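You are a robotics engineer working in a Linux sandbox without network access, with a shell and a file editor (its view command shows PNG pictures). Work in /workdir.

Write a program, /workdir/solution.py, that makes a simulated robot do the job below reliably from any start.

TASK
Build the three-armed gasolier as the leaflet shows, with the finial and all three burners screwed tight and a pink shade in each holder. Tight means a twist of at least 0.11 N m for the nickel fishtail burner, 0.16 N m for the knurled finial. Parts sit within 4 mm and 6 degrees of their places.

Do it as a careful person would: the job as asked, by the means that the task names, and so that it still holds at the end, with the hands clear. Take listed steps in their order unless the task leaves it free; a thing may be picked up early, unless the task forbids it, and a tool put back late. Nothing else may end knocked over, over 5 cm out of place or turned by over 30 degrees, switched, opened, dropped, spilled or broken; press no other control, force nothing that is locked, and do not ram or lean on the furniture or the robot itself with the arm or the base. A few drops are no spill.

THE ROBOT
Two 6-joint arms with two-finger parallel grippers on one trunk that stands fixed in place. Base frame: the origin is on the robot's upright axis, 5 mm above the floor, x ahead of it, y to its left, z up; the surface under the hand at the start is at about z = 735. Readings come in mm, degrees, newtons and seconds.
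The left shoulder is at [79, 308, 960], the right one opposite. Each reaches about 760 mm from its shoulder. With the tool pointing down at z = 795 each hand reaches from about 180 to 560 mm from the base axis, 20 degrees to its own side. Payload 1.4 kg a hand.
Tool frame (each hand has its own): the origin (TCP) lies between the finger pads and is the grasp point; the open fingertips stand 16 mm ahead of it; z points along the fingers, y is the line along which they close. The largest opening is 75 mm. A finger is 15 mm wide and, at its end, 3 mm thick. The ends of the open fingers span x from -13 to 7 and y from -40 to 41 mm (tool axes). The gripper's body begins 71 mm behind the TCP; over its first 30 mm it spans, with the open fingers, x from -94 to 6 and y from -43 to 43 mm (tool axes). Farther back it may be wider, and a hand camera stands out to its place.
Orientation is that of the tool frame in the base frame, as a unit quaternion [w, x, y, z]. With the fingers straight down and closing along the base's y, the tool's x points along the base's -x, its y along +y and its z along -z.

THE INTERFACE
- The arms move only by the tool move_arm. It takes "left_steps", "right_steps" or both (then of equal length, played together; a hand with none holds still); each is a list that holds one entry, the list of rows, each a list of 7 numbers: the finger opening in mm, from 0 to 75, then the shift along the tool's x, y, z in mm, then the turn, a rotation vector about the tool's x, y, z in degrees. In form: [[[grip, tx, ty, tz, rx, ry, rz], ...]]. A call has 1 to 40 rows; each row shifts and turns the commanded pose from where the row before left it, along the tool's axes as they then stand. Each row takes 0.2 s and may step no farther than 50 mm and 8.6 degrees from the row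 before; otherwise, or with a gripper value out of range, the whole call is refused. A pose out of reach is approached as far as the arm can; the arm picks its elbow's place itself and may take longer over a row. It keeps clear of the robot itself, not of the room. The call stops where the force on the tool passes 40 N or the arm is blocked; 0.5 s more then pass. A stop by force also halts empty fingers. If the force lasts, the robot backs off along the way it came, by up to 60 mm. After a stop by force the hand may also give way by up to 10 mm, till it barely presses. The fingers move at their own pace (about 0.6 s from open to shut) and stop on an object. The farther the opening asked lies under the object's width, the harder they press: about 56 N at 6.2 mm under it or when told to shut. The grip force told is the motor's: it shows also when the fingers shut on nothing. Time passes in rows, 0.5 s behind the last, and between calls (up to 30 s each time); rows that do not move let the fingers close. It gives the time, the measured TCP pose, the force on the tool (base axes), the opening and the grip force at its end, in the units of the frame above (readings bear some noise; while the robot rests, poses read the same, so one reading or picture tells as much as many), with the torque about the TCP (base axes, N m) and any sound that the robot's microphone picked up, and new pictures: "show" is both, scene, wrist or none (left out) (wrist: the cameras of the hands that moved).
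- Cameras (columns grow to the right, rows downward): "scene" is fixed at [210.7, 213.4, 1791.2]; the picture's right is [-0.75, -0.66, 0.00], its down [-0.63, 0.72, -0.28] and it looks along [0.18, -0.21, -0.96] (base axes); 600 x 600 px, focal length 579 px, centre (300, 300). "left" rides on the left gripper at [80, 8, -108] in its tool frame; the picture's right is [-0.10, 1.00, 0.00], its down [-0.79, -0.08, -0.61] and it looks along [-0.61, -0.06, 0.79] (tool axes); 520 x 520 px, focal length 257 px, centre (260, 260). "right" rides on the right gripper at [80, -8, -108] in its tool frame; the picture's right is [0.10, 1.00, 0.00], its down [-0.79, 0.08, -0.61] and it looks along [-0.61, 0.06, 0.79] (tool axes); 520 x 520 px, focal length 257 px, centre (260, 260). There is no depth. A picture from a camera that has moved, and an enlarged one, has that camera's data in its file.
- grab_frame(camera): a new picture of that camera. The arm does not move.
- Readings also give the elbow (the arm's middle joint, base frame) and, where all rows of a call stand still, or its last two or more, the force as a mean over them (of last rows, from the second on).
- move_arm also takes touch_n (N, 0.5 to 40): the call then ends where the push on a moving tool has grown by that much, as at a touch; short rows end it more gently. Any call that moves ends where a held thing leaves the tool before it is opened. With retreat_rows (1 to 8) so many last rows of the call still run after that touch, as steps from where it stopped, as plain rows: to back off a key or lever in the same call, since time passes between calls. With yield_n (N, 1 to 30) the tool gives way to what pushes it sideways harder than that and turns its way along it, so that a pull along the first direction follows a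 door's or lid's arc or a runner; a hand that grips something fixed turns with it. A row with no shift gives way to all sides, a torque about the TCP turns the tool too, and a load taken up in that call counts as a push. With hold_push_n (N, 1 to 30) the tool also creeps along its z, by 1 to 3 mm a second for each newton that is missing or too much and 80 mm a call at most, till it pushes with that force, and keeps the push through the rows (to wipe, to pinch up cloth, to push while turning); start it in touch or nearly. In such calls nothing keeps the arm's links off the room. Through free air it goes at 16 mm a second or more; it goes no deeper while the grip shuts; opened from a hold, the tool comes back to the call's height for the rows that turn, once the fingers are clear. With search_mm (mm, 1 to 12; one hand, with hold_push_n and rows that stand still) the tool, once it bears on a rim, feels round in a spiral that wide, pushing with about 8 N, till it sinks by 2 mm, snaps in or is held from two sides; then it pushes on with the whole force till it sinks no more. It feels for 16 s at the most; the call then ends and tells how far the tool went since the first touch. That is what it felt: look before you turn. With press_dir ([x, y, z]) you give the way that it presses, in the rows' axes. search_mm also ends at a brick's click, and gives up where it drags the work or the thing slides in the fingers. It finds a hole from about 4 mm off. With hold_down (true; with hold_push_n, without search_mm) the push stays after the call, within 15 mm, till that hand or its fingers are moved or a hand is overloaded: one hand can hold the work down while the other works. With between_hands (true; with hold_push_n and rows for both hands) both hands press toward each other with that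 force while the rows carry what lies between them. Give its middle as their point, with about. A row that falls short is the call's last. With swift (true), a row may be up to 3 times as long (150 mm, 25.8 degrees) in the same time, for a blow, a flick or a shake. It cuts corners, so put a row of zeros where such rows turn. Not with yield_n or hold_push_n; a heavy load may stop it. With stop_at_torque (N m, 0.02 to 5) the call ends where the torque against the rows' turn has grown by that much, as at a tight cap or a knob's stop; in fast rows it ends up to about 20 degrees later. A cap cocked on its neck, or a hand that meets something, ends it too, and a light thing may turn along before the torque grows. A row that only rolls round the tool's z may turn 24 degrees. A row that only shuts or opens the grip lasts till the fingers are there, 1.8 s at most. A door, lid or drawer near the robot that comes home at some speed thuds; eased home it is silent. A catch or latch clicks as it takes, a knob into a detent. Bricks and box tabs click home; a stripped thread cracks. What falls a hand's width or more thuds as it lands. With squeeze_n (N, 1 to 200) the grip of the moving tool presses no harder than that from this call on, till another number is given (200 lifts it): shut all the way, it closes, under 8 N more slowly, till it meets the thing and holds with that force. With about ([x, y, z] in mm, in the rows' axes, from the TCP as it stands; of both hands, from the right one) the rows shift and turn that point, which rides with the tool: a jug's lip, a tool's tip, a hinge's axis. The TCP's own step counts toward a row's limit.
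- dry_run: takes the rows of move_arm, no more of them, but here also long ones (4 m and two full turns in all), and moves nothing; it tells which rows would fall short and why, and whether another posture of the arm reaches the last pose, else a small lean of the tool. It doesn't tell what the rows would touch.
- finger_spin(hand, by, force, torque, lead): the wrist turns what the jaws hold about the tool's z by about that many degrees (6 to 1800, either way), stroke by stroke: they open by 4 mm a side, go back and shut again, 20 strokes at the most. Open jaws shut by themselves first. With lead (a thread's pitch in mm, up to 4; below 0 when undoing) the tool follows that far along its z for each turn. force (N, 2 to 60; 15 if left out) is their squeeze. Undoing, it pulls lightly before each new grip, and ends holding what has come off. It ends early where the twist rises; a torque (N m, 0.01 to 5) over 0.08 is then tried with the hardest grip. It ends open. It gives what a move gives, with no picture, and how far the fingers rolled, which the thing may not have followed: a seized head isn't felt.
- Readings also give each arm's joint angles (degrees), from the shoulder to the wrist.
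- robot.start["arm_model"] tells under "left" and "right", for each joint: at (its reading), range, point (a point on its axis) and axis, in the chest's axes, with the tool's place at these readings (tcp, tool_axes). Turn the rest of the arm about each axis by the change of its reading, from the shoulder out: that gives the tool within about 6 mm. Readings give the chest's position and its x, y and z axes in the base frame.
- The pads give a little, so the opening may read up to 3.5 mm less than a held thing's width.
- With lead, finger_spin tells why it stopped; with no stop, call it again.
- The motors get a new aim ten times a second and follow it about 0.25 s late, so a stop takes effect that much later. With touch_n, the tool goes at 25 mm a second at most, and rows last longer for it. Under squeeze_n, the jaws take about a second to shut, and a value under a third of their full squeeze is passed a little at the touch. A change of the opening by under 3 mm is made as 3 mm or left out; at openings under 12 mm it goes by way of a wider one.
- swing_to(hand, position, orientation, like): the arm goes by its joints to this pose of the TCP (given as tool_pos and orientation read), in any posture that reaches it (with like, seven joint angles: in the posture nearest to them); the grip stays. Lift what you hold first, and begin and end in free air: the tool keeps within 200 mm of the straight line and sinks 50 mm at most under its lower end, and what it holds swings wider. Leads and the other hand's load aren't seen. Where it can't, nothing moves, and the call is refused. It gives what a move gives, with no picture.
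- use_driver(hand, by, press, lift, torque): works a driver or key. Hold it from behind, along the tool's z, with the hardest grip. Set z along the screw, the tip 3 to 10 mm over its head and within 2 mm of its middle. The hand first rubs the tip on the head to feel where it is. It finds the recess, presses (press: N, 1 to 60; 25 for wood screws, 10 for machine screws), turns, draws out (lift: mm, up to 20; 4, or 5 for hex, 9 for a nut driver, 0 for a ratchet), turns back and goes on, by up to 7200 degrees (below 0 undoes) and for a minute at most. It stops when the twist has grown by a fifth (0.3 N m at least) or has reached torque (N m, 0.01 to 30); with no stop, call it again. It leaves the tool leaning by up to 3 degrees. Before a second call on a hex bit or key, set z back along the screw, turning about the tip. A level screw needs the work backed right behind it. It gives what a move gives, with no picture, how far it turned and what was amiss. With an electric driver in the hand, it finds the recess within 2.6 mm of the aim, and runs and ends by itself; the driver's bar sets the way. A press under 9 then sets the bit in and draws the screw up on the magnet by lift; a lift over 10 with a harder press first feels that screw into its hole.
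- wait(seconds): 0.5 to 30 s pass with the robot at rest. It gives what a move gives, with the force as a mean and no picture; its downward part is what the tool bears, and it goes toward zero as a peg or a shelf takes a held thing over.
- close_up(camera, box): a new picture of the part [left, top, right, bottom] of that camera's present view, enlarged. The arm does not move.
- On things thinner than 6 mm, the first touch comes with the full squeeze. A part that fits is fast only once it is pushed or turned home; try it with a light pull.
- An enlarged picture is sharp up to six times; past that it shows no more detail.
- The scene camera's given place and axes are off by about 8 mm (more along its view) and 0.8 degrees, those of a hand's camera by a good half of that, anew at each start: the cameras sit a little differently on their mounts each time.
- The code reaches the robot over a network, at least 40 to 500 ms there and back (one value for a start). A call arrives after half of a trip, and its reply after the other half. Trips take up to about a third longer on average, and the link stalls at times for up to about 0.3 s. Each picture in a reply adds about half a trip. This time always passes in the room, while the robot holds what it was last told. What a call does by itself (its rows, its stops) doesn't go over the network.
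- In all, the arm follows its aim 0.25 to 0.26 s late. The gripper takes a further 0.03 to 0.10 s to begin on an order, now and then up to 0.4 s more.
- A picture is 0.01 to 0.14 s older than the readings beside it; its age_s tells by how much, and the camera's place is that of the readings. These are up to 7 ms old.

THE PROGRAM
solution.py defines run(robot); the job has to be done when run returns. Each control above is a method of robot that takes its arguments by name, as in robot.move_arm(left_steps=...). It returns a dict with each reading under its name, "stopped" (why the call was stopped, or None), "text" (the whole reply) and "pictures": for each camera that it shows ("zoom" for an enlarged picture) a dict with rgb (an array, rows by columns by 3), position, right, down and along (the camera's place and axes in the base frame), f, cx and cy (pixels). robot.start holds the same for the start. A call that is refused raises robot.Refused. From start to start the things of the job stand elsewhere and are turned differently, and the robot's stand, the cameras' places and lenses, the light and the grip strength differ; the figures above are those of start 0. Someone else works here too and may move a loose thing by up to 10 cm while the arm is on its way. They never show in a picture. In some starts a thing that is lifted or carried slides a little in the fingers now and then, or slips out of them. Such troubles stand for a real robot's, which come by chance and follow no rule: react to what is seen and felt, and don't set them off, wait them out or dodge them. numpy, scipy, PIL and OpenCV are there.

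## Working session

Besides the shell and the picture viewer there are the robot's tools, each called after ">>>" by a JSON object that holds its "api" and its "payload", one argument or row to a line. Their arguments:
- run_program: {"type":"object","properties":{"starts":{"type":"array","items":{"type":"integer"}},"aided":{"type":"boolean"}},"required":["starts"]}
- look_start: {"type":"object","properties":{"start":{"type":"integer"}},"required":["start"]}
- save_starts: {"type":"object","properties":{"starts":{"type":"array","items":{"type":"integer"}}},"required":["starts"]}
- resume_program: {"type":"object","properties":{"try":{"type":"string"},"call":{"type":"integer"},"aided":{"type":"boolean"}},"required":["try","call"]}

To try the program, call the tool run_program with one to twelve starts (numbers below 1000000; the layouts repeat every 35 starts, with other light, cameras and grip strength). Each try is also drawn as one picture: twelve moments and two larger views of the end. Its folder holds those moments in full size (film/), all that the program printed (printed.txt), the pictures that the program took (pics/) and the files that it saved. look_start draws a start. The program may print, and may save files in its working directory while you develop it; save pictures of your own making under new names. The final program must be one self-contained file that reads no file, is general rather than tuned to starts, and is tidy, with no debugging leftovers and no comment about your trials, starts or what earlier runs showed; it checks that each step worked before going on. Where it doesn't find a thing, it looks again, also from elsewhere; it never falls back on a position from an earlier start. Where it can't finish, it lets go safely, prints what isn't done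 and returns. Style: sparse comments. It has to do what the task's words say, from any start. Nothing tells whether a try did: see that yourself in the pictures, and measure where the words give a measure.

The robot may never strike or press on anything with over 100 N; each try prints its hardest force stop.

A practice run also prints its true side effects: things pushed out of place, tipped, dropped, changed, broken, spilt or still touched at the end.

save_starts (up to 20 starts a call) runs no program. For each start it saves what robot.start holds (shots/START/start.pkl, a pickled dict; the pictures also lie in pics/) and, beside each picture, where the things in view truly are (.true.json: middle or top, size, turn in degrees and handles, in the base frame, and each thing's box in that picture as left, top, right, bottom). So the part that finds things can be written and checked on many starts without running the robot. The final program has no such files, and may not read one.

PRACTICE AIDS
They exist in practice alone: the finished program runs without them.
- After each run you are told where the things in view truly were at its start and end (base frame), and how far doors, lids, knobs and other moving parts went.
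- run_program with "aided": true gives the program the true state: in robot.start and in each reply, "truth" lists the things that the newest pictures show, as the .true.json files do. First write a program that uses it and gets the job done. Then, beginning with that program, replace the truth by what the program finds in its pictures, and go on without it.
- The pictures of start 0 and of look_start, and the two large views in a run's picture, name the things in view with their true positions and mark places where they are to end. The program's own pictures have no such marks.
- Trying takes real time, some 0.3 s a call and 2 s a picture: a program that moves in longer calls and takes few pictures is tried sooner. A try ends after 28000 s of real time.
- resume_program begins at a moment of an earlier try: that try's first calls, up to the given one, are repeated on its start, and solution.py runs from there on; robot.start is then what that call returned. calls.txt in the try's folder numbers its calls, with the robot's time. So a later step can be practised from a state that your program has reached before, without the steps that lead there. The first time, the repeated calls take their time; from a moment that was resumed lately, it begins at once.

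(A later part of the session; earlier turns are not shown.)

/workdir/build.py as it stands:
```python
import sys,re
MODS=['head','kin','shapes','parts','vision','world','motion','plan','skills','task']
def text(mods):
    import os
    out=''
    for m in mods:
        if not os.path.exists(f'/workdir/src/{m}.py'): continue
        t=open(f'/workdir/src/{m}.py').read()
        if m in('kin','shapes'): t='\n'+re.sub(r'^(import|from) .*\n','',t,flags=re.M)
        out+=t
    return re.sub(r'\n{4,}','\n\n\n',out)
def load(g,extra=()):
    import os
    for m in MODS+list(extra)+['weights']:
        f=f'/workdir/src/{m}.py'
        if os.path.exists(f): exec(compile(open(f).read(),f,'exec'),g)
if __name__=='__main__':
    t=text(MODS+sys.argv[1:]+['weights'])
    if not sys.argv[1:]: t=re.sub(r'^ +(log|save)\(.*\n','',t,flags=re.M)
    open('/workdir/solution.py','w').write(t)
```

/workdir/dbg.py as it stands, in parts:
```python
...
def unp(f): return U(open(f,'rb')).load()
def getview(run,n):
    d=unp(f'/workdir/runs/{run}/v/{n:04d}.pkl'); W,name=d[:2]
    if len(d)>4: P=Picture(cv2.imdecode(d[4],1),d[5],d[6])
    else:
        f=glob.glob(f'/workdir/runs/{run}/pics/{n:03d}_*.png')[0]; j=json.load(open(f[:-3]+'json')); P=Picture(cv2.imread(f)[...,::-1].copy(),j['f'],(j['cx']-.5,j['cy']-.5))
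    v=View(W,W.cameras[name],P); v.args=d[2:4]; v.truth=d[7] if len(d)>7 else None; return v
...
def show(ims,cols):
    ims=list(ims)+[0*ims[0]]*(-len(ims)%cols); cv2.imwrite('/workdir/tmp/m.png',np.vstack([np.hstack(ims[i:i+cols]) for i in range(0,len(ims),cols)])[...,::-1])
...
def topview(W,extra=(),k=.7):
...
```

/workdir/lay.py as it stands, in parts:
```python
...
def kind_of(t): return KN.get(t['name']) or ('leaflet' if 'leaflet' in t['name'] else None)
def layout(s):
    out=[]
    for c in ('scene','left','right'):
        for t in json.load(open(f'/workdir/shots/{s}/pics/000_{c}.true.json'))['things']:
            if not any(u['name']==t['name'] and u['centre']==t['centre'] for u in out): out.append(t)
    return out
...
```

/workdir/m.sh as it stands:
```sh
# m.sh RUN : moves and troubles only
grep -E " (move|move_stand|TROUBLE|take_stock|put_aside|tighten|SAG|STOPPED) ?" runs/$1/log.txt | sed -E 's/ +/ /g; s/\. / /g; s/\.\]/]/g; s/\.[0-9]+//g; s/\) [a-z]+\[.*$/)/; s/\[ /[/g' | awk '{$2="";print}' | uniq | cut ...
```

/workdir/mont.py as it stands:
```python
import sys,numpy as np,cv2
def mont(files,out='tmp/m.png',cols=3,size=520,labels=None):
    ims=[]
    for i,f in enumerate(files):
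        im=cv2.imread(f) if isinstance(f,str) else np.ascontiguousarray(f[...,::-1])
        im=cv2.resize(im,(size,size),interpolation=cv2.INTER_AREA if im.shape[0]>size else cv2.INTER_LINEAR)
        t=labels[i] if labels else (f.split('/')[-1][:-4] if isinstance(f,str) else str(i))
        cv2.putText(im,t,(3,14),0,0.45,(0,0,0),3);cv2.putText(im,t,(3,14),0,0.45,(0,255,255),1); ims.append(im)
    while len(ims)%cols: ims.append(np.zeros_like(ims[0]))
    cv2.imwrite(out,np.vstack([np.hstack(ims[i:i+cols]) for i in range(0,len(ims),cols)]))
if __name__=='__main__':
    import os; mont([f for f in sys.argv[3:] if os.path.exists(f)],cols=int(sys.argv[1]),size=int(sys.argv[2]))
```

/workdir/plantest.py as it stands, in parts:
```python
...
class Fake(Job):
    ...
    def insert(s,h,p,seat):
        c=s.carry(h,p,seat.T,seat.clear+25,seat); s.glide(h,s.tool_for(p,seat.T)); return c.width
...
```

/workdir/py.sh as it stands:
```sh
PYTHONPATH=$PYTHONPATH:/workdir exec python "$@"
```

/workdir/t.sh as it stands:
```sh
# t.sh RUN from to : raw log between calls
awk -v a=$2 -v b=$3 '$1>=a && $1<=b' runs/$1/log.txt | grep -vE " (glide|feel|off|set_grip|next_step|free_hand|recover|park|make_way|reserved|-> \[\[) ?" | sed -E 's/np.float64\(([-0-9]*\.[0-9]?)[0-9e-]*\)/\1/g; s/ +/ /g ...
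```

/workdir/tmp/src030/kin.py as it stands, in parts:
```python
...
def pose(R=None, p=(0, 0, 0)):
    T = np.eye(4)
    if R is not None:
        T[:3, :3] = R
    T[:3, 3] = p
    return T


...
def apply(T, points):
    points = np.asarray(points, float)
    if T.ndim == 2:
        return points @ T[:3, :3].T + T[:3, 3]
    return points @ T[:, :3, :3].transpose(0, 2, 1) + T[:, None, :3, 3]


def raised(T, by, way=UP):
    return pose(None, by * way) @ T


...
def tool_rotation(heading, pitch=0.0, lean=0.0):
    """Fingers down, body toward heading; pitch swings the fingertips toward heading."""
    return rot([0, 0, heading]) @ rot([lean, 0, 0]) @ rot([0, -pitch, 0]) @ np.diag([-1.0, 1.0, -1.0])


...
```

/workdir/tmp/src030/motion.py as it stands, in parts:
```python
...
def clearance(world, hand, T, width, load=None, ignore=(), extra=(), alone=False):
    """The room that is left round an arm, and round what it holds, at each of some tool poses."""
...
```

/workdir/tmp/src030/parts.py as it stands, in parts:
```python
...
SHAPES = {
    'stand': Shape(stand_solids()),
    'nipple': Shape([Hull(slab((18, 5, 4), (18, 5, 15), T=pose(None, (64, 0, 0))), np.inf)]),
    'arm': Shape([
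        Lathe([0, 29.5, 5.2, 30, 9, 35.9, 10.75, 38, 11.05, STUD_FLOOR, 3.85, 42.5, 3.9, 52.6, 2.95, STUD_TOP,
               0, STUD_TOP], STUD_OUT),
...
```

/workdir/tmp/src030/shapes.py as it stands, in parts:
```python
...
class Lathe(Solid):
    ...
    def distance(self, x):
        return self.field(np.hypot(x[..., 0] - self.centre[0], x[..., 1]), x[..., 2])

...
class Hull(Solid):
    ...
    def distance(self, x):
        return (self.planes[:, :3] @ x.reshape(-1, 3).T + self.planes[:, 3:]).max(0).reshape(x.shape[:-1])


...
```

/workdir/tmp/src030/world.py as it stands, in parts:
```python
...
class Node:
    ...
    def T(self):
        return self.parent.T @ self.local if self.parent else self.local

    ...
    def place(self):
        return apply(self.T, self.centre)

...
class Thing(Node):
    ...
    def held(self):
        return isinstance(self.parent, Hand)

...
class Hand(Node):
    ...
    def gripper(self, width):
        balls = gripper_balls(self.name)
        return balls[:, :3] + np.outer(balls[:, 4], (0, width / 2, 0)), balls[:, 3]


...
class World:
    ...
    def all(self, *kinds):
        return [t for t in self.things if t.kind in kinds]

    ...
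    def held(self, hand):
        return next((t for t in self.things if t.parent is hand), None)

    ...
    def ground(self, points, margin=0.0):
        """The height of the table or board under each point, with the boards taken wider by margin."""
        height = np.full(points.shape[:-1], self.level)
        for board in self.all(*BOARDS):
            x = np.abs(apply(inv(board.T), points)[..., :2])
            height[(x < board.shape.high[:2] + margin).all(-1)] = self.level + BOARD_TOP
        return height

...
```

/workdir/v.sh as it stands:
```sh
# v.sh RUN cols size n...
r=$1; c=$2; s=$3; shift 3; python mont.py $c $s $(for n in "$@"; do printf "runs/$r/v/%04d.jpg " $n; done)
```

```bash
cd /workdir && sh v.sh 030_start277 4 320 520 523 526 533 686 698 702 709 713 718 723 731; cat > tmp/a.py <<'E'
from dbg import *
run='030_start277'
last=None
for f in sorted(glob.glob(f'runs/{run}/v/*.pkl')):
    n=int(f[-8:-4])
    if n<510: continue
    d=unp(f); W=d[0]
    e=[(t.place.round(), round(np.degrees(np.arccos(t.T[2,2])))) for t in W.all('holder') if not t.parent or t.held]
    tr=[(t['centre'],t['tilt']) for t in d[7] if 'holder' in t['name'] and not 855<t['centre'][2]<860]
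    s=str(e)+str(tr)
    key=[round(x[1]/8) for x in e+tr]
    if key!=last: print(n,d[1],s); last=key
E
sh py.sh tmp/a.py
```

```text
510 right [(array([335., -44., 754.]), 165)][([332.0, -44.0, 756.0], 164)]
514 scene [(array([335., -44., 754.]), 164)][([332.0, -44.0, 756.0], 164)]
525 right [(array([255., -98., 817.]), 123)][([254.0, -98.0, 820.0], 127)]
526 right [(array([257., -96., 817.]), 127)][([254.0, -98.0, 820.0], 127)]
532 right [(array([256., -97., 776.]), 123)][([244.0, -112.0, 759.0], 180)]
533 right [(array([ 247., -112.,  759.]), 177)][([244.0, -112.0, 759.0], 180)]
701 right [(array([ 253., -120.,  750.]), 2)][([250.0, -119.0, 759.0], 180)]
714 left [(array([337.,   0., 902.]), 175)][([335.0, 0.0, 901.0], 176)]
746 right [(array([281., -60., 749.]), 180), (array([269., -30., 748.]), 180)][([267.0, -30.0, 749.0], 180)]
774 right [(array([279., -34., 749.]), 178)][([277.0, -34.0, 749.0], 180)]
790 right [(array([301., -85., 749.]), 178)][]
828 left [(array([301., -60., 749.]), 179)][([297.0, -60.0, 749.0], 180)]
844 left [(array([299., -60., 750.]), 179)][]
859 left [(array([ 321., -110.,  750.]), 179)][([302.0, -60.0, 749.0], 180)]
931 right [(array([308., -61., 749.]), 179)][]
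```

View /workdir/tmp/m.png

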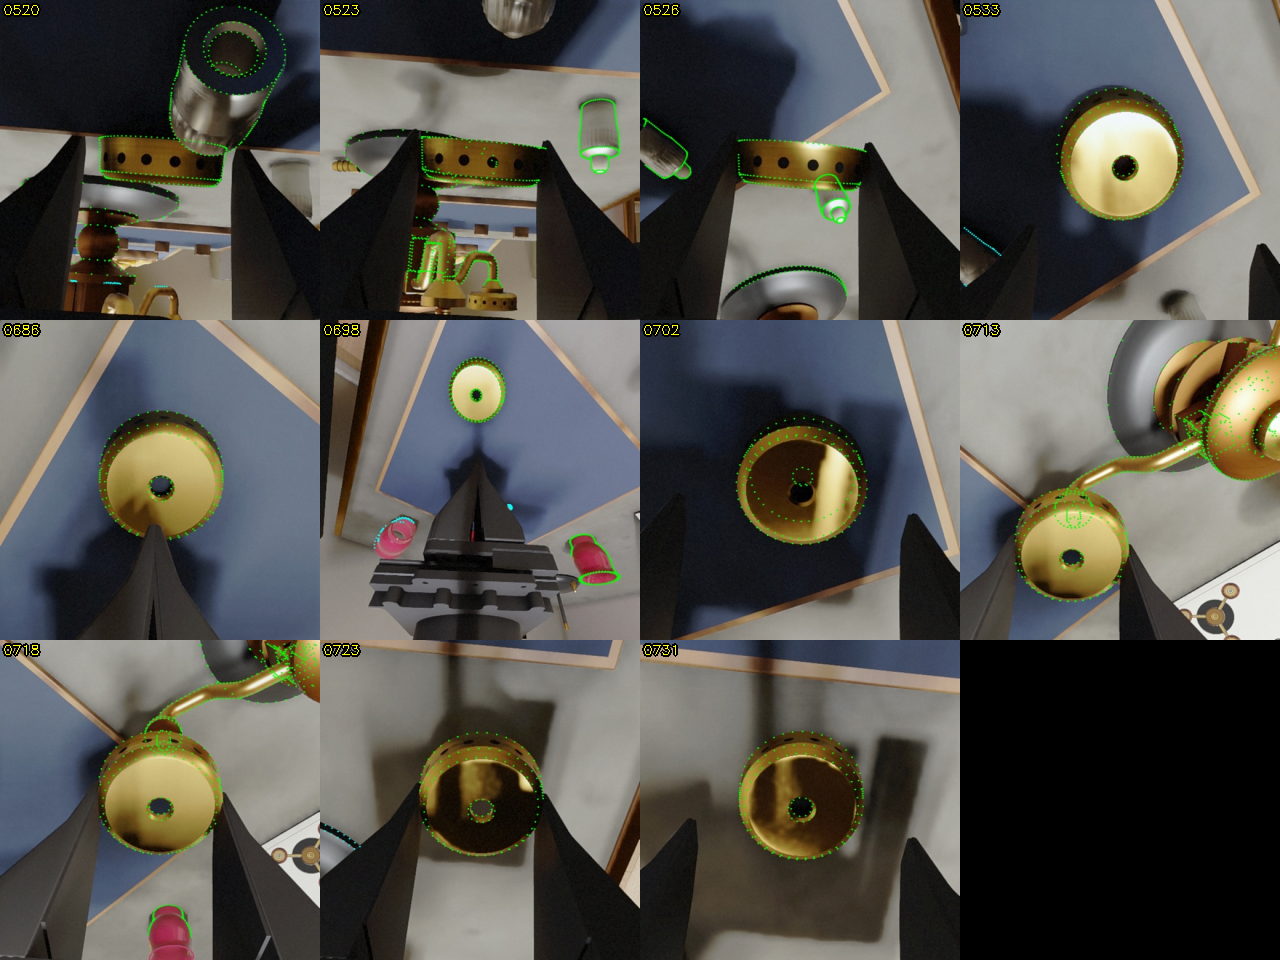

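```bash
cd /workdir && sh m.sh 030_start283 | head -40; cat plantest.py
```

```text
2  take_stock
25  move shade[387 94 782] (left g(0,57,0) [300 411 757 ]/0 False 8) None
72  put_aside left finial[145 468 786]
86  move arm[282 340 773] (left g(-10,22,5) [401 222 815]/0 True 9)
124  move arm[358 492 782] (left g(20,14,0) [371 240 815]/0 True 4)
165  move arm[513 564 772] (left g(10,9,3) [369 206 815]/0 True 9)
183  TROUBLE no room to leave the arm
188  put_aside left arm[509 561 816]
194  TROUBLE no room to leave the arm
199  put_aside left arm[311 -101 849]
204  TROUBLE no room to leave the arm
209  put_aside left arm[312 -102 847]
214  TROUBLE no room to leave the arm
219  put_aside left arm[310 -102 845]
224  TROUBLE no room to leave the arm
224  take_stock
240  put_aside left arm[311 -103 847]
245  TROUBLE no room to leave the arm
250  put_aside left arm[310 -104 848]
255  TROUBLE no room to leave the arm
260  put_aside left arm[310 -103 848]
265  TROUBLE no room to leave the arm
270  put_aside left arm[312 -103 850]
275  TROUBLE no room to leave the arm
275  take_stock
291  put_aside left arm[311 -104 851]
296  TROUBLE no room to leave the arm
301  put_aside left arm[311 -104 850]
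306  TROUBLE no room to leave the arm
311  put_aside left arm[310 -103 849]
316  TROUBLE no room to leave the arm
321  put_aside left arm[310 -104 849]
326  TROUBLE no room to leave the arm
326  take_stock
343  put_aside left arm[311 -105 848]
348  TROUBLE no room to leave the arm
353  put_aside left arm[310 -104 849]
358  TROUBLE no room to leave the arm
363  put_aside left arm[311 -104 849]
368  TROUBLE no room to leave the arm
"""offline planner test with teleporting arms: plantest.py LAYOUT.. (env MOVE=seed shuffles parts by up to 10 cm, V=1 verbose)"""
from dbg import *
import dbg,lay
dbg.log=lambda *a:a[0]=='awkward' and os.environ.get('V') and print([int(f) for f,x in a[1]],end=" ",file=sys.stderr); dbg.truth_of=lambda *a:None; dbg.save=lambda *a:None; dbg._D={'n':0}
FITS={int(f.split('start')[1].split('/')[0])%35:f for f in glob.glob('/workdir/runs/0[01]*/fit.pkl')}
Shape.__reduce__=lambda self:(dbg._ShapeOf,(next(k for k,v in SHAPES.items() if v is self),))
def objs_of(s):
    if s in FITS: return [o for o in pickle.load(open(FITS[s],'rb'))['objs'] if o[0]!='nipple']
    out=[]; rng=np.random.default_rng(s)
    for t in lay.layout(s):
        k=lay.kind_of(t); R=rot([0,0,t['yaw']]); c=np.array([0,0,SHAPES[k].high[2]/2])
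        if k=='stand': R=rot([0,0,t['yaw']+90]); c[0]=10
        elif k in FIXTURES: R=rot([0,0,t['yaw']+90]); c[0]=96.5*(k=='leaflet')
        elif k=='arm': c[0]=44.25; R=R@rot([0,t['tilt'],0] if t['tilt']<20 else [t['tilt'],0,0])
        else: R=rot([0,0,rng.uniform(0,360)])@rot([0,t['tilt'],0])
        out.append((k,pose(R,t['centre']-R@c)))
    o=dict(out)
    if 'board' not in o:
        class R: start=pickle.load(open(f'shots/{s}/start.pkl','rb'))
        g=Job(R); g.wake(); o['board']=g.world.one('board').T; o['board'][2,3]=o['stand'][2,3]; out.append(('board',o['board']))
    return out+[(k,o['board']@T) for k,T in pickle.load(open('tmp/fixtures.pkl','rb'))[s].items()]
class Fake(Job):
    class robot: Refused=Trouble
    def __init__(s,objs):
        W=s.world=World(); o=dict(objs); W.table.local=pose(None,(0,0,o['board'][2,3])); s.hands=list(W.hands.values()); s.out=''; s.n=0
        for h in s.hands: h.q=np.array([-20,6,100,73,90,-20.]); h.parent.local=np.eye(4); h.correct(np.zeros(12)); h.grip=75; h.parked=False; W.cameras[h.name]=Node(camera_mount(h.name),h)
        for k,T in objs:
            t=W.add(Thing(k,T),np.zeros(6)); t.belief=2; t.seen=10**9
            if k=='stand': W.things.append(Thing('nipple',np.eye(4),t))
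        s.__dict__.update(seats=[],shunned=[],site=None,ready=False)
    def wake(s): pass
    def travel(s,h,goal,*a):
        try: super().travel(h,goal,*a)
        except Blocked: pickle.dump((s.world,h,goal),open('tmp/blk/%d.pkl'%len(os.listdir('tmp/blk')),'wb')); raise
    def aim_afresh(s,h): pass
    def take_stock(s): s.world.looks+=1
    def look(s,*a,**k): s.world.looks+=1
    inspect=look
    def check_on(s,*a): s.world.looks+=1; return True
    def play(s,h,joints,weight=None,**k):
        q=joints[-1]; h.q=q-h.error(q); h.q=q-h.error(h.q); h.correct(np.zeros(12)); h.parked=False
        if h.grip or not s.world.held(h): h.width=h.grip
    def glide(s,h,T,*a,**k):
        q,m=h.solve(T)
        if m<-3: raise Trouble('out of reach')
        s.play(h,[q])
    def set_grip(s,h,w,**k): h.grip=w; h.width=min(w,75) or s.gw
    def take(s,h,p,g,c): s.gw=g.width; super().take(h,p,g,c)
    def insert(s,h,p,seat):
        c=s.carry(h,p,seat.T,seat.clear+25,seat); s.glide(h,s.tool_for(p,seat.T)); return c.width
    def verify(s,seat): return True
    def move(s,p,step,seat=None):
        s.n+=1; s.out+=' '+p.kind[0]+('*' if not seat else '')+('~' if p.T[2,2]<.7 else '')+step.hand.name[0].upper()+'%d'%step.grasp.angle+('' if step.last else '>')+('(%.0f)'%step.cost if step.cost>(9 if step.last else 15) else '')
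        super().move(p,step,seat)
    def run_down(s,h,seat,g): s.out+='@%d/%d'%(g.angle,swing(s.world,h,seat,g.T)[1])
    def screw_tight(s,*a): pass
    def move_stand(s,site):
        st=s.world.one('stand'); s.out+=' STAND%.0f'%miss(st,site)[0]; s.reply={'left_wrist_force':0,'right_wrist_force':0}; super().move_stand(site); st.local=site
def shuffle(W,rng):
    for t in W.loose():
        if rng.random()<.3:
            for _ in range(20):
                a=rng.uniform(0,360); T=pose(None,rot([0,0,a])@[rng.uniform(40,100),0,0])@t.T; X=apply(T,t.shape.skin(5)); g=W.ground(X)
                if g.min()==g.max()==W.ground(t.place[None])[0] and W.at_work(X).all() and all(u.shape.distance(apply(inv(u.T),X+3*UP)).min()>(2 if u.kind in BOARDS else 8) for u in W.things if u is not t): t.local=T; break
if __name__=='__main__':
  import io,contextlib,collections
  for s in map(int,sys.argv[1:]):
    g=Fake(objs_of(s)); t0=time.process_time(); f=io.StringIO()
    if os.environ.get('MOVE'): shuffle(g.world,np.random.default_rng(s+100*int(os.environ['MOVE'])))
    with contextlib.redirect_stdout(f):
        try: g.build(); res='ok'
        except Trouble as e: k=next(x.kind for x in g.seats if not x.done); res='FAIL %s'%[p.place[:2].round().tolist() for p in g.world.loose(k)]
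    print(s,res,'n%d t%.0f'%(g.n,time.process_time()-t0),g.out if os.environ.get('V') else '',*['%dx%s'%(v,k[13:]) for k,v in collections.Counter(f.getvalue().split('\n')[:-1]).items()],flush=True)
```

```bash
cd /workdir && sh m.sh 030_start283 | sed -n '41,200p' | grep -v "no room to leave the arm\|put_aside left arm\|take_stock"; sh t.sh 030_start283 55 86 150| grep -vE "travel|face|reach_for|take right|take left"; sh t.sh 030_start283 165 205 150 | grep -vE "travel|face|reach_for|take right|take left"; sh v.sh 030_start283 4 320 178 181 182 186 190 191 192 193
```

```text
707  TROUBLE no place to look from
771  move arm[311 -110 782] (right g(20,22,5) [369 204 814]/0 True 9)
810  move cover[322 609 762] (left g(0,58,0) [380 221 853 ]/0 True 4)
846  move finial[325 14 765] (left g(110,24,0) [325 -129 767]/90 False 11)
877  move finial[338 -142 769] (right g(70,24,0) [380 221 868]/0 True 6)
912  tighten finial[380 222 868]
990  STOPPED stopped in row 19 (left hand): the held thing left the tool; the commanded pose is now 
991  TROUBLE stopped in row 19 (left hand): the held thing left the tool; the commanded pose is now 
1006  move holder[255 56 762] (left g(-20,51,0) [485 215 855]/1 True 4)
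1040  move holder[206 259 755] (left g(-10,51,1) [333 315 856]/1 True 7)
1071  move holder[298 -235 761] (right g(-10,51,0) [322 134 857 ]/1 True 4)
1077  SAG right [0 -4 8 -5 0 -0]
1106  move burner[292 -29 766] (right g(70,20,0) [486 214 859 ]/1 True 6)
1144  tighten burner[486 212 859]
1233  move burner[363 -75 775] (left g(0,20,0) [332 316 859]/1 True 5)
1271  tighten burner[333 318 860]
1336  move burner[361 -249 757] (right g(70,20,0) [323 136 861 ]/0 True 6)
1373  tighten burner[324 136 861]
1446  move shade[495 19 791] (left g(20,57,0) [485 214 859]/1 True 4)
1483  move shade[301 410 791] (left g(10,57,0) [338 321 860 ]/1 True 4)
1520  move shade[251 -101 792] (left g(10,57,0) [319 138 861]/0 True 4)
55  left x1.0 0.8s sta arm arm fin sha
56  left x2.7 0.4s arm arm sha
57  right x6.1 0.4s arm arm sha
58  scene x6.1 0.1s sta sha
58  -> True
58  prepare
58  -> (left g(10,57,0.0) [323.9 136.4 860.9]/0 True 4.46)
58  -> (left g(20,57,0.0) [323.9 136.4 860.9]/0 True 4.75)
58  -> (left g(0,20,0.0) [323.9 136.4 860.9]/0 True 5.15)
58  -> (right g(60,20,0.0) [323.9 136.4 860.9]/0 True 6.70)
58  -> (left g(-10,51,0.0) [323.9 136.4 857.8]/0 True 4.24)
58  unblock finial[149 447 757]
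58  -> False
58  fetch finial[149 447 757] (g(-150,24,0.0) g(-135,24,0.0) g(-120,24,0.0) g(-110,24,0.0) g(-100,24,0.0) g(-90,24,0.0) g(-80,24,0.0) g(-70,24,0.0) g(
58  awkward [(2.4, array([-0.1, -0 , -0.3, -0.1, 0.1, -0.8, -0.1, 0.2])), (466.3, array([-0.3, -0.7, 0.8, 0.7, -0.8, 0.1, 0.9, -0.5]))]
58  pick finial[149 447 757] left g(-148,24,1.2) (1.23 [141.5 460.2 771 ]/36 34.10 [-0.2 0.5 0.9])
59  check_on left finial[149 447 757]
60  left x1.1 0.3s arm arm cov fin sha
61  left x2.8 0.4s fin
61  -> True
63  left x2.6 0.1s fin
65  left x2.3 0.1s fin
67  left x2.3 0.1s fin
69  left x2.3 0.1s fin
70  rise left way=[-0.2 0.5 0.9]
72  left x2.3 0.1s fin
72  put_aside left finial[145 468 786]
72  set_down left finial[145 468 786] [336 26.7 772.8]/67
72  carry left finial[145 468 786] [336 26.7 772.8]/67
73  -> (1.19 [335.5 29 781 ]/36 44.10 [0 0 1])
74  left x1.1 0.6s sta fin hol hol bur bur sha sha+new
75  left x2.3 0.1s fin hol bur bur
76  right x4.6 0.1s fin
77  scene x6.1 0.3s fin hol hol bur bur sha
80  let_go left finial[327 17 766] 44.10
81  rise left
82  check_on left finial[325 16 766]
83  left x1.1 0.9s fin(2) hol hol bur(2) bur sha
84  left x2.9 0.3s fin(2) bur
85  right x4.8 0.3s fin bur(2)
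86  scene x6.1 0.3s sta fin hol hol bur sha
86  -> True
86  prepare
86  -> (left g(10,57,0.0) [323.9 136.4 860.9]/0 True 4.46)
86  -> (left g(20,57,0.0) [323.9 136.4 860.9]/0 True 4.75)
86  -> (left g(0,20,0.0) [323.9 136.4 860.9]/0 True 5.15)
86  -> (right g(-40,57,0.0) [323.9 136.4 860.9]/0 True 5.53)
86  -> (right g(60,20,0.0) [323.9 136.4 860.9]/0 True 6.74)
86  -> (left g(100,24,0.0) [258.6 98.6 759.8]/90 False 11.51)
86  -> (left g(-10,51,0.0) [323.9 136.4 857.8]/0 True 4.24)
86  -> (left g(-10,51,1.5) [323.9 136.4 857.8]/0 True 6.90)
86  -> (left g(-10,22,5.0) [401.7 222.4 815.4]/0 True 9.53)
86  move arm[282 340 773] (left g(-10,22,5.0) [401.7 222.4 815.4]/0 True 9.53) arm[402 222 815]
86  pick arm[282 340 773] left g(-10,22,5.0) (0.72 [240.4 334.4 793.4]/11 42.00 [0 0 1])
165  scene x5.3 0.3s sta arm arm sha sha
165  SEATED arm [0.3 0.9 2.2] True <348 286 844 y117 t2>
165  -> True
165  -> (left g(10,9,3.2) [369 206.7 815.6]/0 True 9.66)
165  move arm[513 564 772] (left g(10,9,3.2) [369 206.7 815.6]/0 True 9.66) arm[369 207 816]
165  pick arm[513 564 772] left g(10,9,3.2) (1.14 [514.4 540.5 787.2]/16 28.70 [0 0 1])
166  check_on left arm[513 564 772]
167  left x1.2 0.3s arm cov
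168  left x2.7 0.1s arm
169  scene x5.8 0.4s arm
170  right x6.1 0.2s sta arm arm
170  -> True
172  left x2.5 0.1s arm
174  left x2.3 0.1s arm
176  left x2.3 0.1s arm
178  left x2.3 0.1s arm
179  rise left way=[0 0 1]
181  left x2.3 0.1s arm
182  scene x5.7 0.1s arm
183  right x6.1 0.2s arm arm
183  insert left arm[512 562 800] arm[369 207 815]
183  carry left arm[512 562 800] [369.1 206.7 815.5]/0 49.00 arm[369 207 815]
183  TROUBLE no room to leave the arm
184  rise left 30
186  left x2.4 0.1s arm
187  scene x5.7 0.1s arm
188  right x6.1 0.1s arm arm
188  put_aside left arm[509 561 816]
188  set_down left arm[509 561 816] [ 305.8 -108.1 757 ]/3
188  carry left arm[509 561 816] [ 305.8 -108.1 757 ]/3
190  -> (2.11 [294.7 -87.8 802.3]/24 16.70 [0 0 1])
191  left x1.3 0.3s arm(2) fin hol bur bur sha
192  left x2.3 0.2s arm hol bur sha
193  right x4.3 0.2s arm fin bur bur
194  scene x6.1 0.3s arm fin hol hol bur bur sha bur-
194  TROUBLE no room to leave the arm
195  rise left 30
197  left x2.4 0.2s arm hol bur sha
198  right x4.2 0.2s arm fin bur bur
199  scene x6.1 0.3s arm hol bur bur sha
199  put_aside left arm[ 311 -101 849]
199  set_down left arm[ 311 -101 849] [ 305.9 -108.1 756.7]/3
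199  carry left arm[ 311 -101 849] [ 305.9 -108.1 756.7]/3
200  -> (2.08 [295 -88.1 801.8]/24 16.70 [0 0 1])
201  left x1.3 0.3s arm fin hol bur bur sha
202  left x2.3 0.2s arm hol bur sha
203  right x4.3 0.2s arm fin bur bur
204  scene x6.1 0.3s arm fin bur bur sha gone:burner
204  TROUBLE no room to leave the arm
205  rise left 30
```

View /workdir/tmp/m.png

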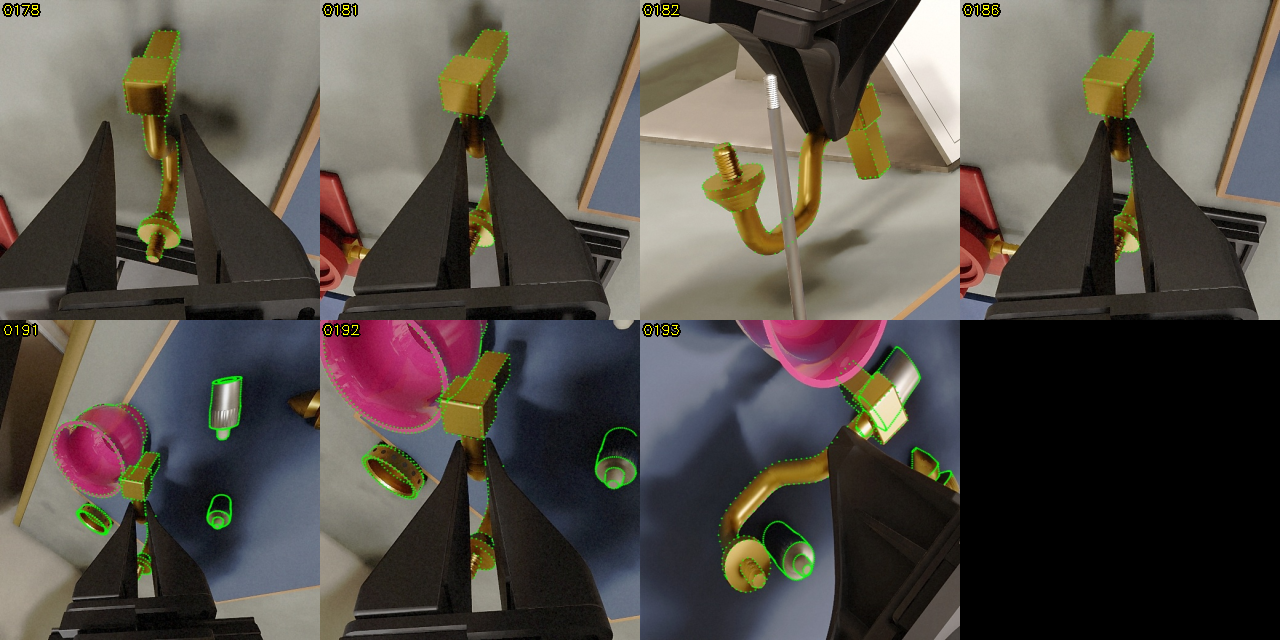

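```bash
cd /workdir && cat > tmp/a.py <<'E'
from dbg import *
v=getview('030_start283',194); W=v.world; h=W.hands['left']; p=W.held(h)
T=raised(h.T,-40); c=apply(T@p.local,p.shape.corners); g=W.ground(np.array([[305.8,-108.1,757]]))[0]
print(W.level,g,c[:,2].min(), W.ground(c).min(),W.ground(c).max())
T=raised(T,g-c[:,2].min()+3)
print(clearance(W,h,T[None],h.width,p,alone=True),clearance(W,h,T[None],h.width,ignore=[p],alone=True))
for t in W.things:
    if t is not p: print(t.kind,t.place,t.belief,clearance(W,h,T[None],h.width,p,ignore=[u for u in W.things if u is not t],alone=True))
print(apply(T@p.local,p.shape.middle))
show([topview(W)],1)
E
sh py.sh tmp/a.py; sh t.sh 030_start283 700 772 150 | grep -vE "^[0-9]+  (scene|left|right) x|travel|face|reach_for|take right|take left" | tail -22
```

```text
747.5833350999258 756.5833350999258 762.7196028551492 756.5833350999258 756.5833350999258
[2.45] [12.2]
board [377.09 -72.96 751.85] 0.0 [2.45]
rack [313.13 484.59 760.92] 0.0 [2.45]
leaflet [546.04 237.33 880.8 ] 0.0 [2.45]
stand [380.02 223.51 814.88] 2.0 [2.45]
nipple [379.87 223.47 757.58] 0.0 [2.45]
arm [445.07 219.93 841.59] 2.0 [2.45]
arm [351.06 281.71 841.93] 2.0 [2.45]
cover [321.32 610.84 763.14] 2.0 [2.45]
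finial [324.24  16.14 766.06] 2.0 [2.45]
holder [205.34 261.14 755.19] 2.0 [2.45]
holder [254.67  57.39 762.48] 2.0 [2.45]
holder [ 297.33 -232.63  760.93] 2.0 [2.45]
burner [291.4  -26.37 766.25] 2.0 [2.45]
burner [361.83 -73.94 775.47] 2.0 [2.45]
shade [300.65 410.05 790.53] 2.0 [2.45]
shade [ 248.93 -100.52  791.03] 2.0 [2.45]
shade [493.62  17.88 789.98] 2.0 [2.45]
burner [ 358.93 -249.97  757.12] 2.0 [2.45]
[ 311.22 -103.79  785.03]
707  TROUBLE no place to look from
757  lose arm[600 12 927]
758  rise left
760  take_stock
771  -> (right g(20,22,5.0) [369.8 204.9 814.5]/0 True 9.56)
771  move arm[ 311 -110 782] (right g(20,22,5.0) [369.8 204.9 814.5]/0 True 9.56) arm[370 205 815]
771  pick arm[ 311 -110 782] right g(20,22,5.0) (0.73 [ 341.6 -142.8 801.2]/24 42.00 [0 0 1])
```

View /workdir/tmp/m.png

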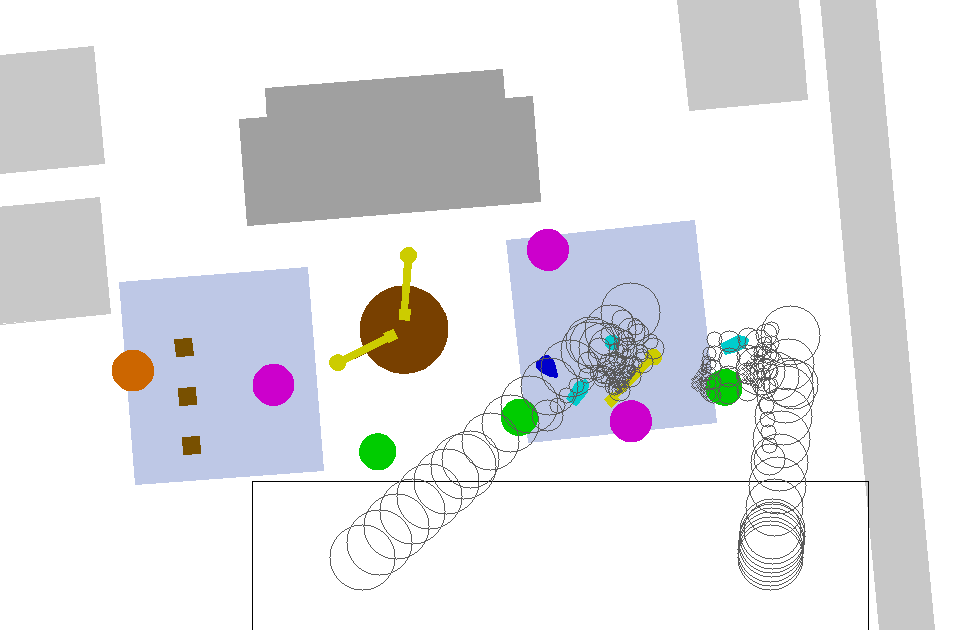

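```bash
cd /workdir && sed -n 38,62p src/parts.py; cat > tmp/a.py <<'E'
from dbg import *
v=getview('030_start283',194); W=v.world; h=W.hands['left']
for w in (59,71):
  c,r=h.gripper(w)
  for a in (-80,-75,-70,-65,-60,-55,-50,-48,-46,-44,-42,-40,40,42,44,46,48,50,55,60,65,70,75,80):
    T=pose(tool_rotation(0,a,0))@pose(None,(0,0,4-15.5)); z=apply(T,c)[:,2]-r
    print(w,a,'tips %.1f body %.1f'%(z[c[:,2]>-20].min(),z[c[:,2]<=-20].min()), c[np.where(c[:,2]<=-20,z,999).argmin()])
for k in ('holder','cover'):
    sh=SHAPES[k]; X=np.random.default_rng(0).uniform(sh.low,sh.high,(200000,3)); ins=sh.distance(X)<=0; print(k,X[ins].mean(0))
E
sh py.sh tmp/a.py | grep -v "^71"; grep -h "cover" runs/030_start277/../../start0/pics/000_scene.true.json | head -3; python - <<'E'
import sys; sys.path.insert(0,'/workdir')
import lay
for s in range(35):
    print([(lay.kind_of(t)[0],t['tilt']) for t in lay.layout(s) if lay.kind_of(t) in ('holder','cover') and t['tilt']>20],end='')
E
```

```text
        Hull(slab((4.2, 4.2, 0), (4.97, 4.97, 0.7), (4.97, 4.97, 25))),
        Tube([7, 31.4, 28, 31.55, 33.1, 30.05, 37.1, 26.55, 46.6, 12.55, 50.5, 9.3, 55.6, 7.75, 72.8, 7.9,
              78.8, 9.6, 83.3, 14.25, 84.8, 19.85, 84.8, 30], 4.35)]),
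    'cover': Shape([Lathe([3.2, 0, 28.9, 0, 29, 8.15, 22.6, 12.3, 10.4, 14.3, 3.15, COVER_TOP])]),
    'finial': Shape([Lathe([0, 10, 3.1, 10, 3.2, 1.15, 4.3, 0, 8.95, 0, 12, 3, 12, 13.05, 5.85, 16.05, 7.95, 21,
                            5.85, 27.2, 1.45, 34, 0, 34], spacing=1.0)]),
    'holder': Shape([Lathe([5.15, 0, 22, 0, 24.25, 2.6, 25.55, 15.15, 22.8, 15.25, 21.65, 13.4, 21.7, HOLDER_FLOOR,
                            4.15, HOLDER_FLOOR])]),
    'burner': Shape([Lathe([0, 10, 4.15, 10, 4.25, 1.15, 5.3, 0, 8.55, 0, 9.2, 11.8, 9.9, 16.3, 9.85, 24.8, 9.65, 27,
                            4.5, 29.2, 4.05, 35.2, 2.65, 37.05, 0, 37.05], spacing=1.0)]),
    'shade': Shape([Lathe([18.6, 0, 19.8, 0, 20.95, 0.9, 21.1, 14.4, 24.95, 20.4, 28.45, 31.9, 28.5, 44.4, 26.15, 55.5,
                           26.4, 63.8, 29.05, 68.2, 26.45, 68.2, 24.2, 62.4, 23.55, 54.7, 25.7, 43, 25.7, 32,
                           22.5, 20.5, 18.6, 13.9])]),
    'board': Shape(board_solids()),
    'rack': Shape(board_solids() + RACK_SOCKETS.solids),
    'leaflet': Shape([Hull([(x + d, y, z) for x, z in ((0, 0), (148, 265)) for y in (-210, 210) for d in (0, 3)], 8),
                      Hull([(x, y, z) for x, z in ((3, 0), (193, 0), (120, 205)) for y in (-170, 170)], np.inf)]),
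}

# Sections of a finger: z, then its span in x, then its span in y from the gripping face.
FINGER_SECTIONS = [(15.5, -5.5, 5.8, 0.05, 2.9), (-9.6, -28, 6.2, 0.6, 7), (-26, -48, 6.9, 1.2, 12.7),
                   (-41, -69, 7.4, 1, 18.8), (-46, -94, 7.4, 1, 20.7), (-60, -94, 7.4, 1, 24)]


def finger_shape(side):
59 -80 tips -34.5 body -85.5 [-85.37  41.29 -54.  ]
59 -75 tips -31.3 body -78.3 [-85.37  41.29 -54.  ]
59 -70 tips -27.9 body -70.6 [-85.37  41.29 -54.  ]
59 -65 tips -24.4 body -62.5 [-85.37  41.29 -54.  ]
59 -60 tips -20.7 body -54.0 [-85.37  41.29 -54.  ]
59 -55 tips -16.9 body -45.2 [-85.37  41.29 -54.  ]
59 -50 tips -13.0 body -36.1 [-85.37  41.29 -54.  ]
59 -48 tips -11.5 body -32.4 [-85.37  41.29 -54.  ]
59 -46 tips -9.9 body -28.7 [-85.37  41.29 -54.  ]
59 -44 tips -8.3 body -25.0 [-85.37  41.29 -54.  ]
59 -42 tips -7.1 body -21.3 [-85.37  41.29 -54.  ]
59 -40 tips -7.1 body -17.5 [-85.37  41.29 -54.  ]
59 40 tips -6.4 body 19.3 [  86.07    8.61 -115.92]
59 42 tips -6.5 body 14.1 [  86.07    8.61 -115.92]
59 44 tips -6.5 body 8.9 [  86.07    8.61 -115.92]
59 46 tips -6.6 body 3.6 [  86.07    8.61 -115.92]
59 48 tips -6.6 body -1.7 [  86.07    8.61 -115.92]
59 50 tips -6.7 body -7.0 [  86.07    8.61 -115.92]
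59 55 tips -6.7 body -20.4 [  86.07    8.61 -115.92]
59 60 tips -6.8 body -33.8 [  86.07    8.61 -115.92]
59 65 tips -6.8 body -47.2 [  86.07    8.61 -115.92]
59 70 tips -6.7 body -60.3 [  86.07    8.61 -115.92]
59 75 tips -6.6 body -73.2 [  86.07    8.61 -115.92]
59 80 tips -6.5 body -85.6 [  86.07    8.61 -115.92]
holder [ 0.03 -0.03  5.81]
cover [ 0.01 -0.06  6.24]
[][('h', 25)][][('h', 22)][('h', 27)][][][('h', 24)][('h', 23)][][][][][][][('h', 27)][][('h', 26)][('h', 25)][][][('h', 23)][][][][][][][][][][][][][('h', 23)]grep: runs/030_start277/../../start0/pics/000_scene.true.json: No such file or directory
```

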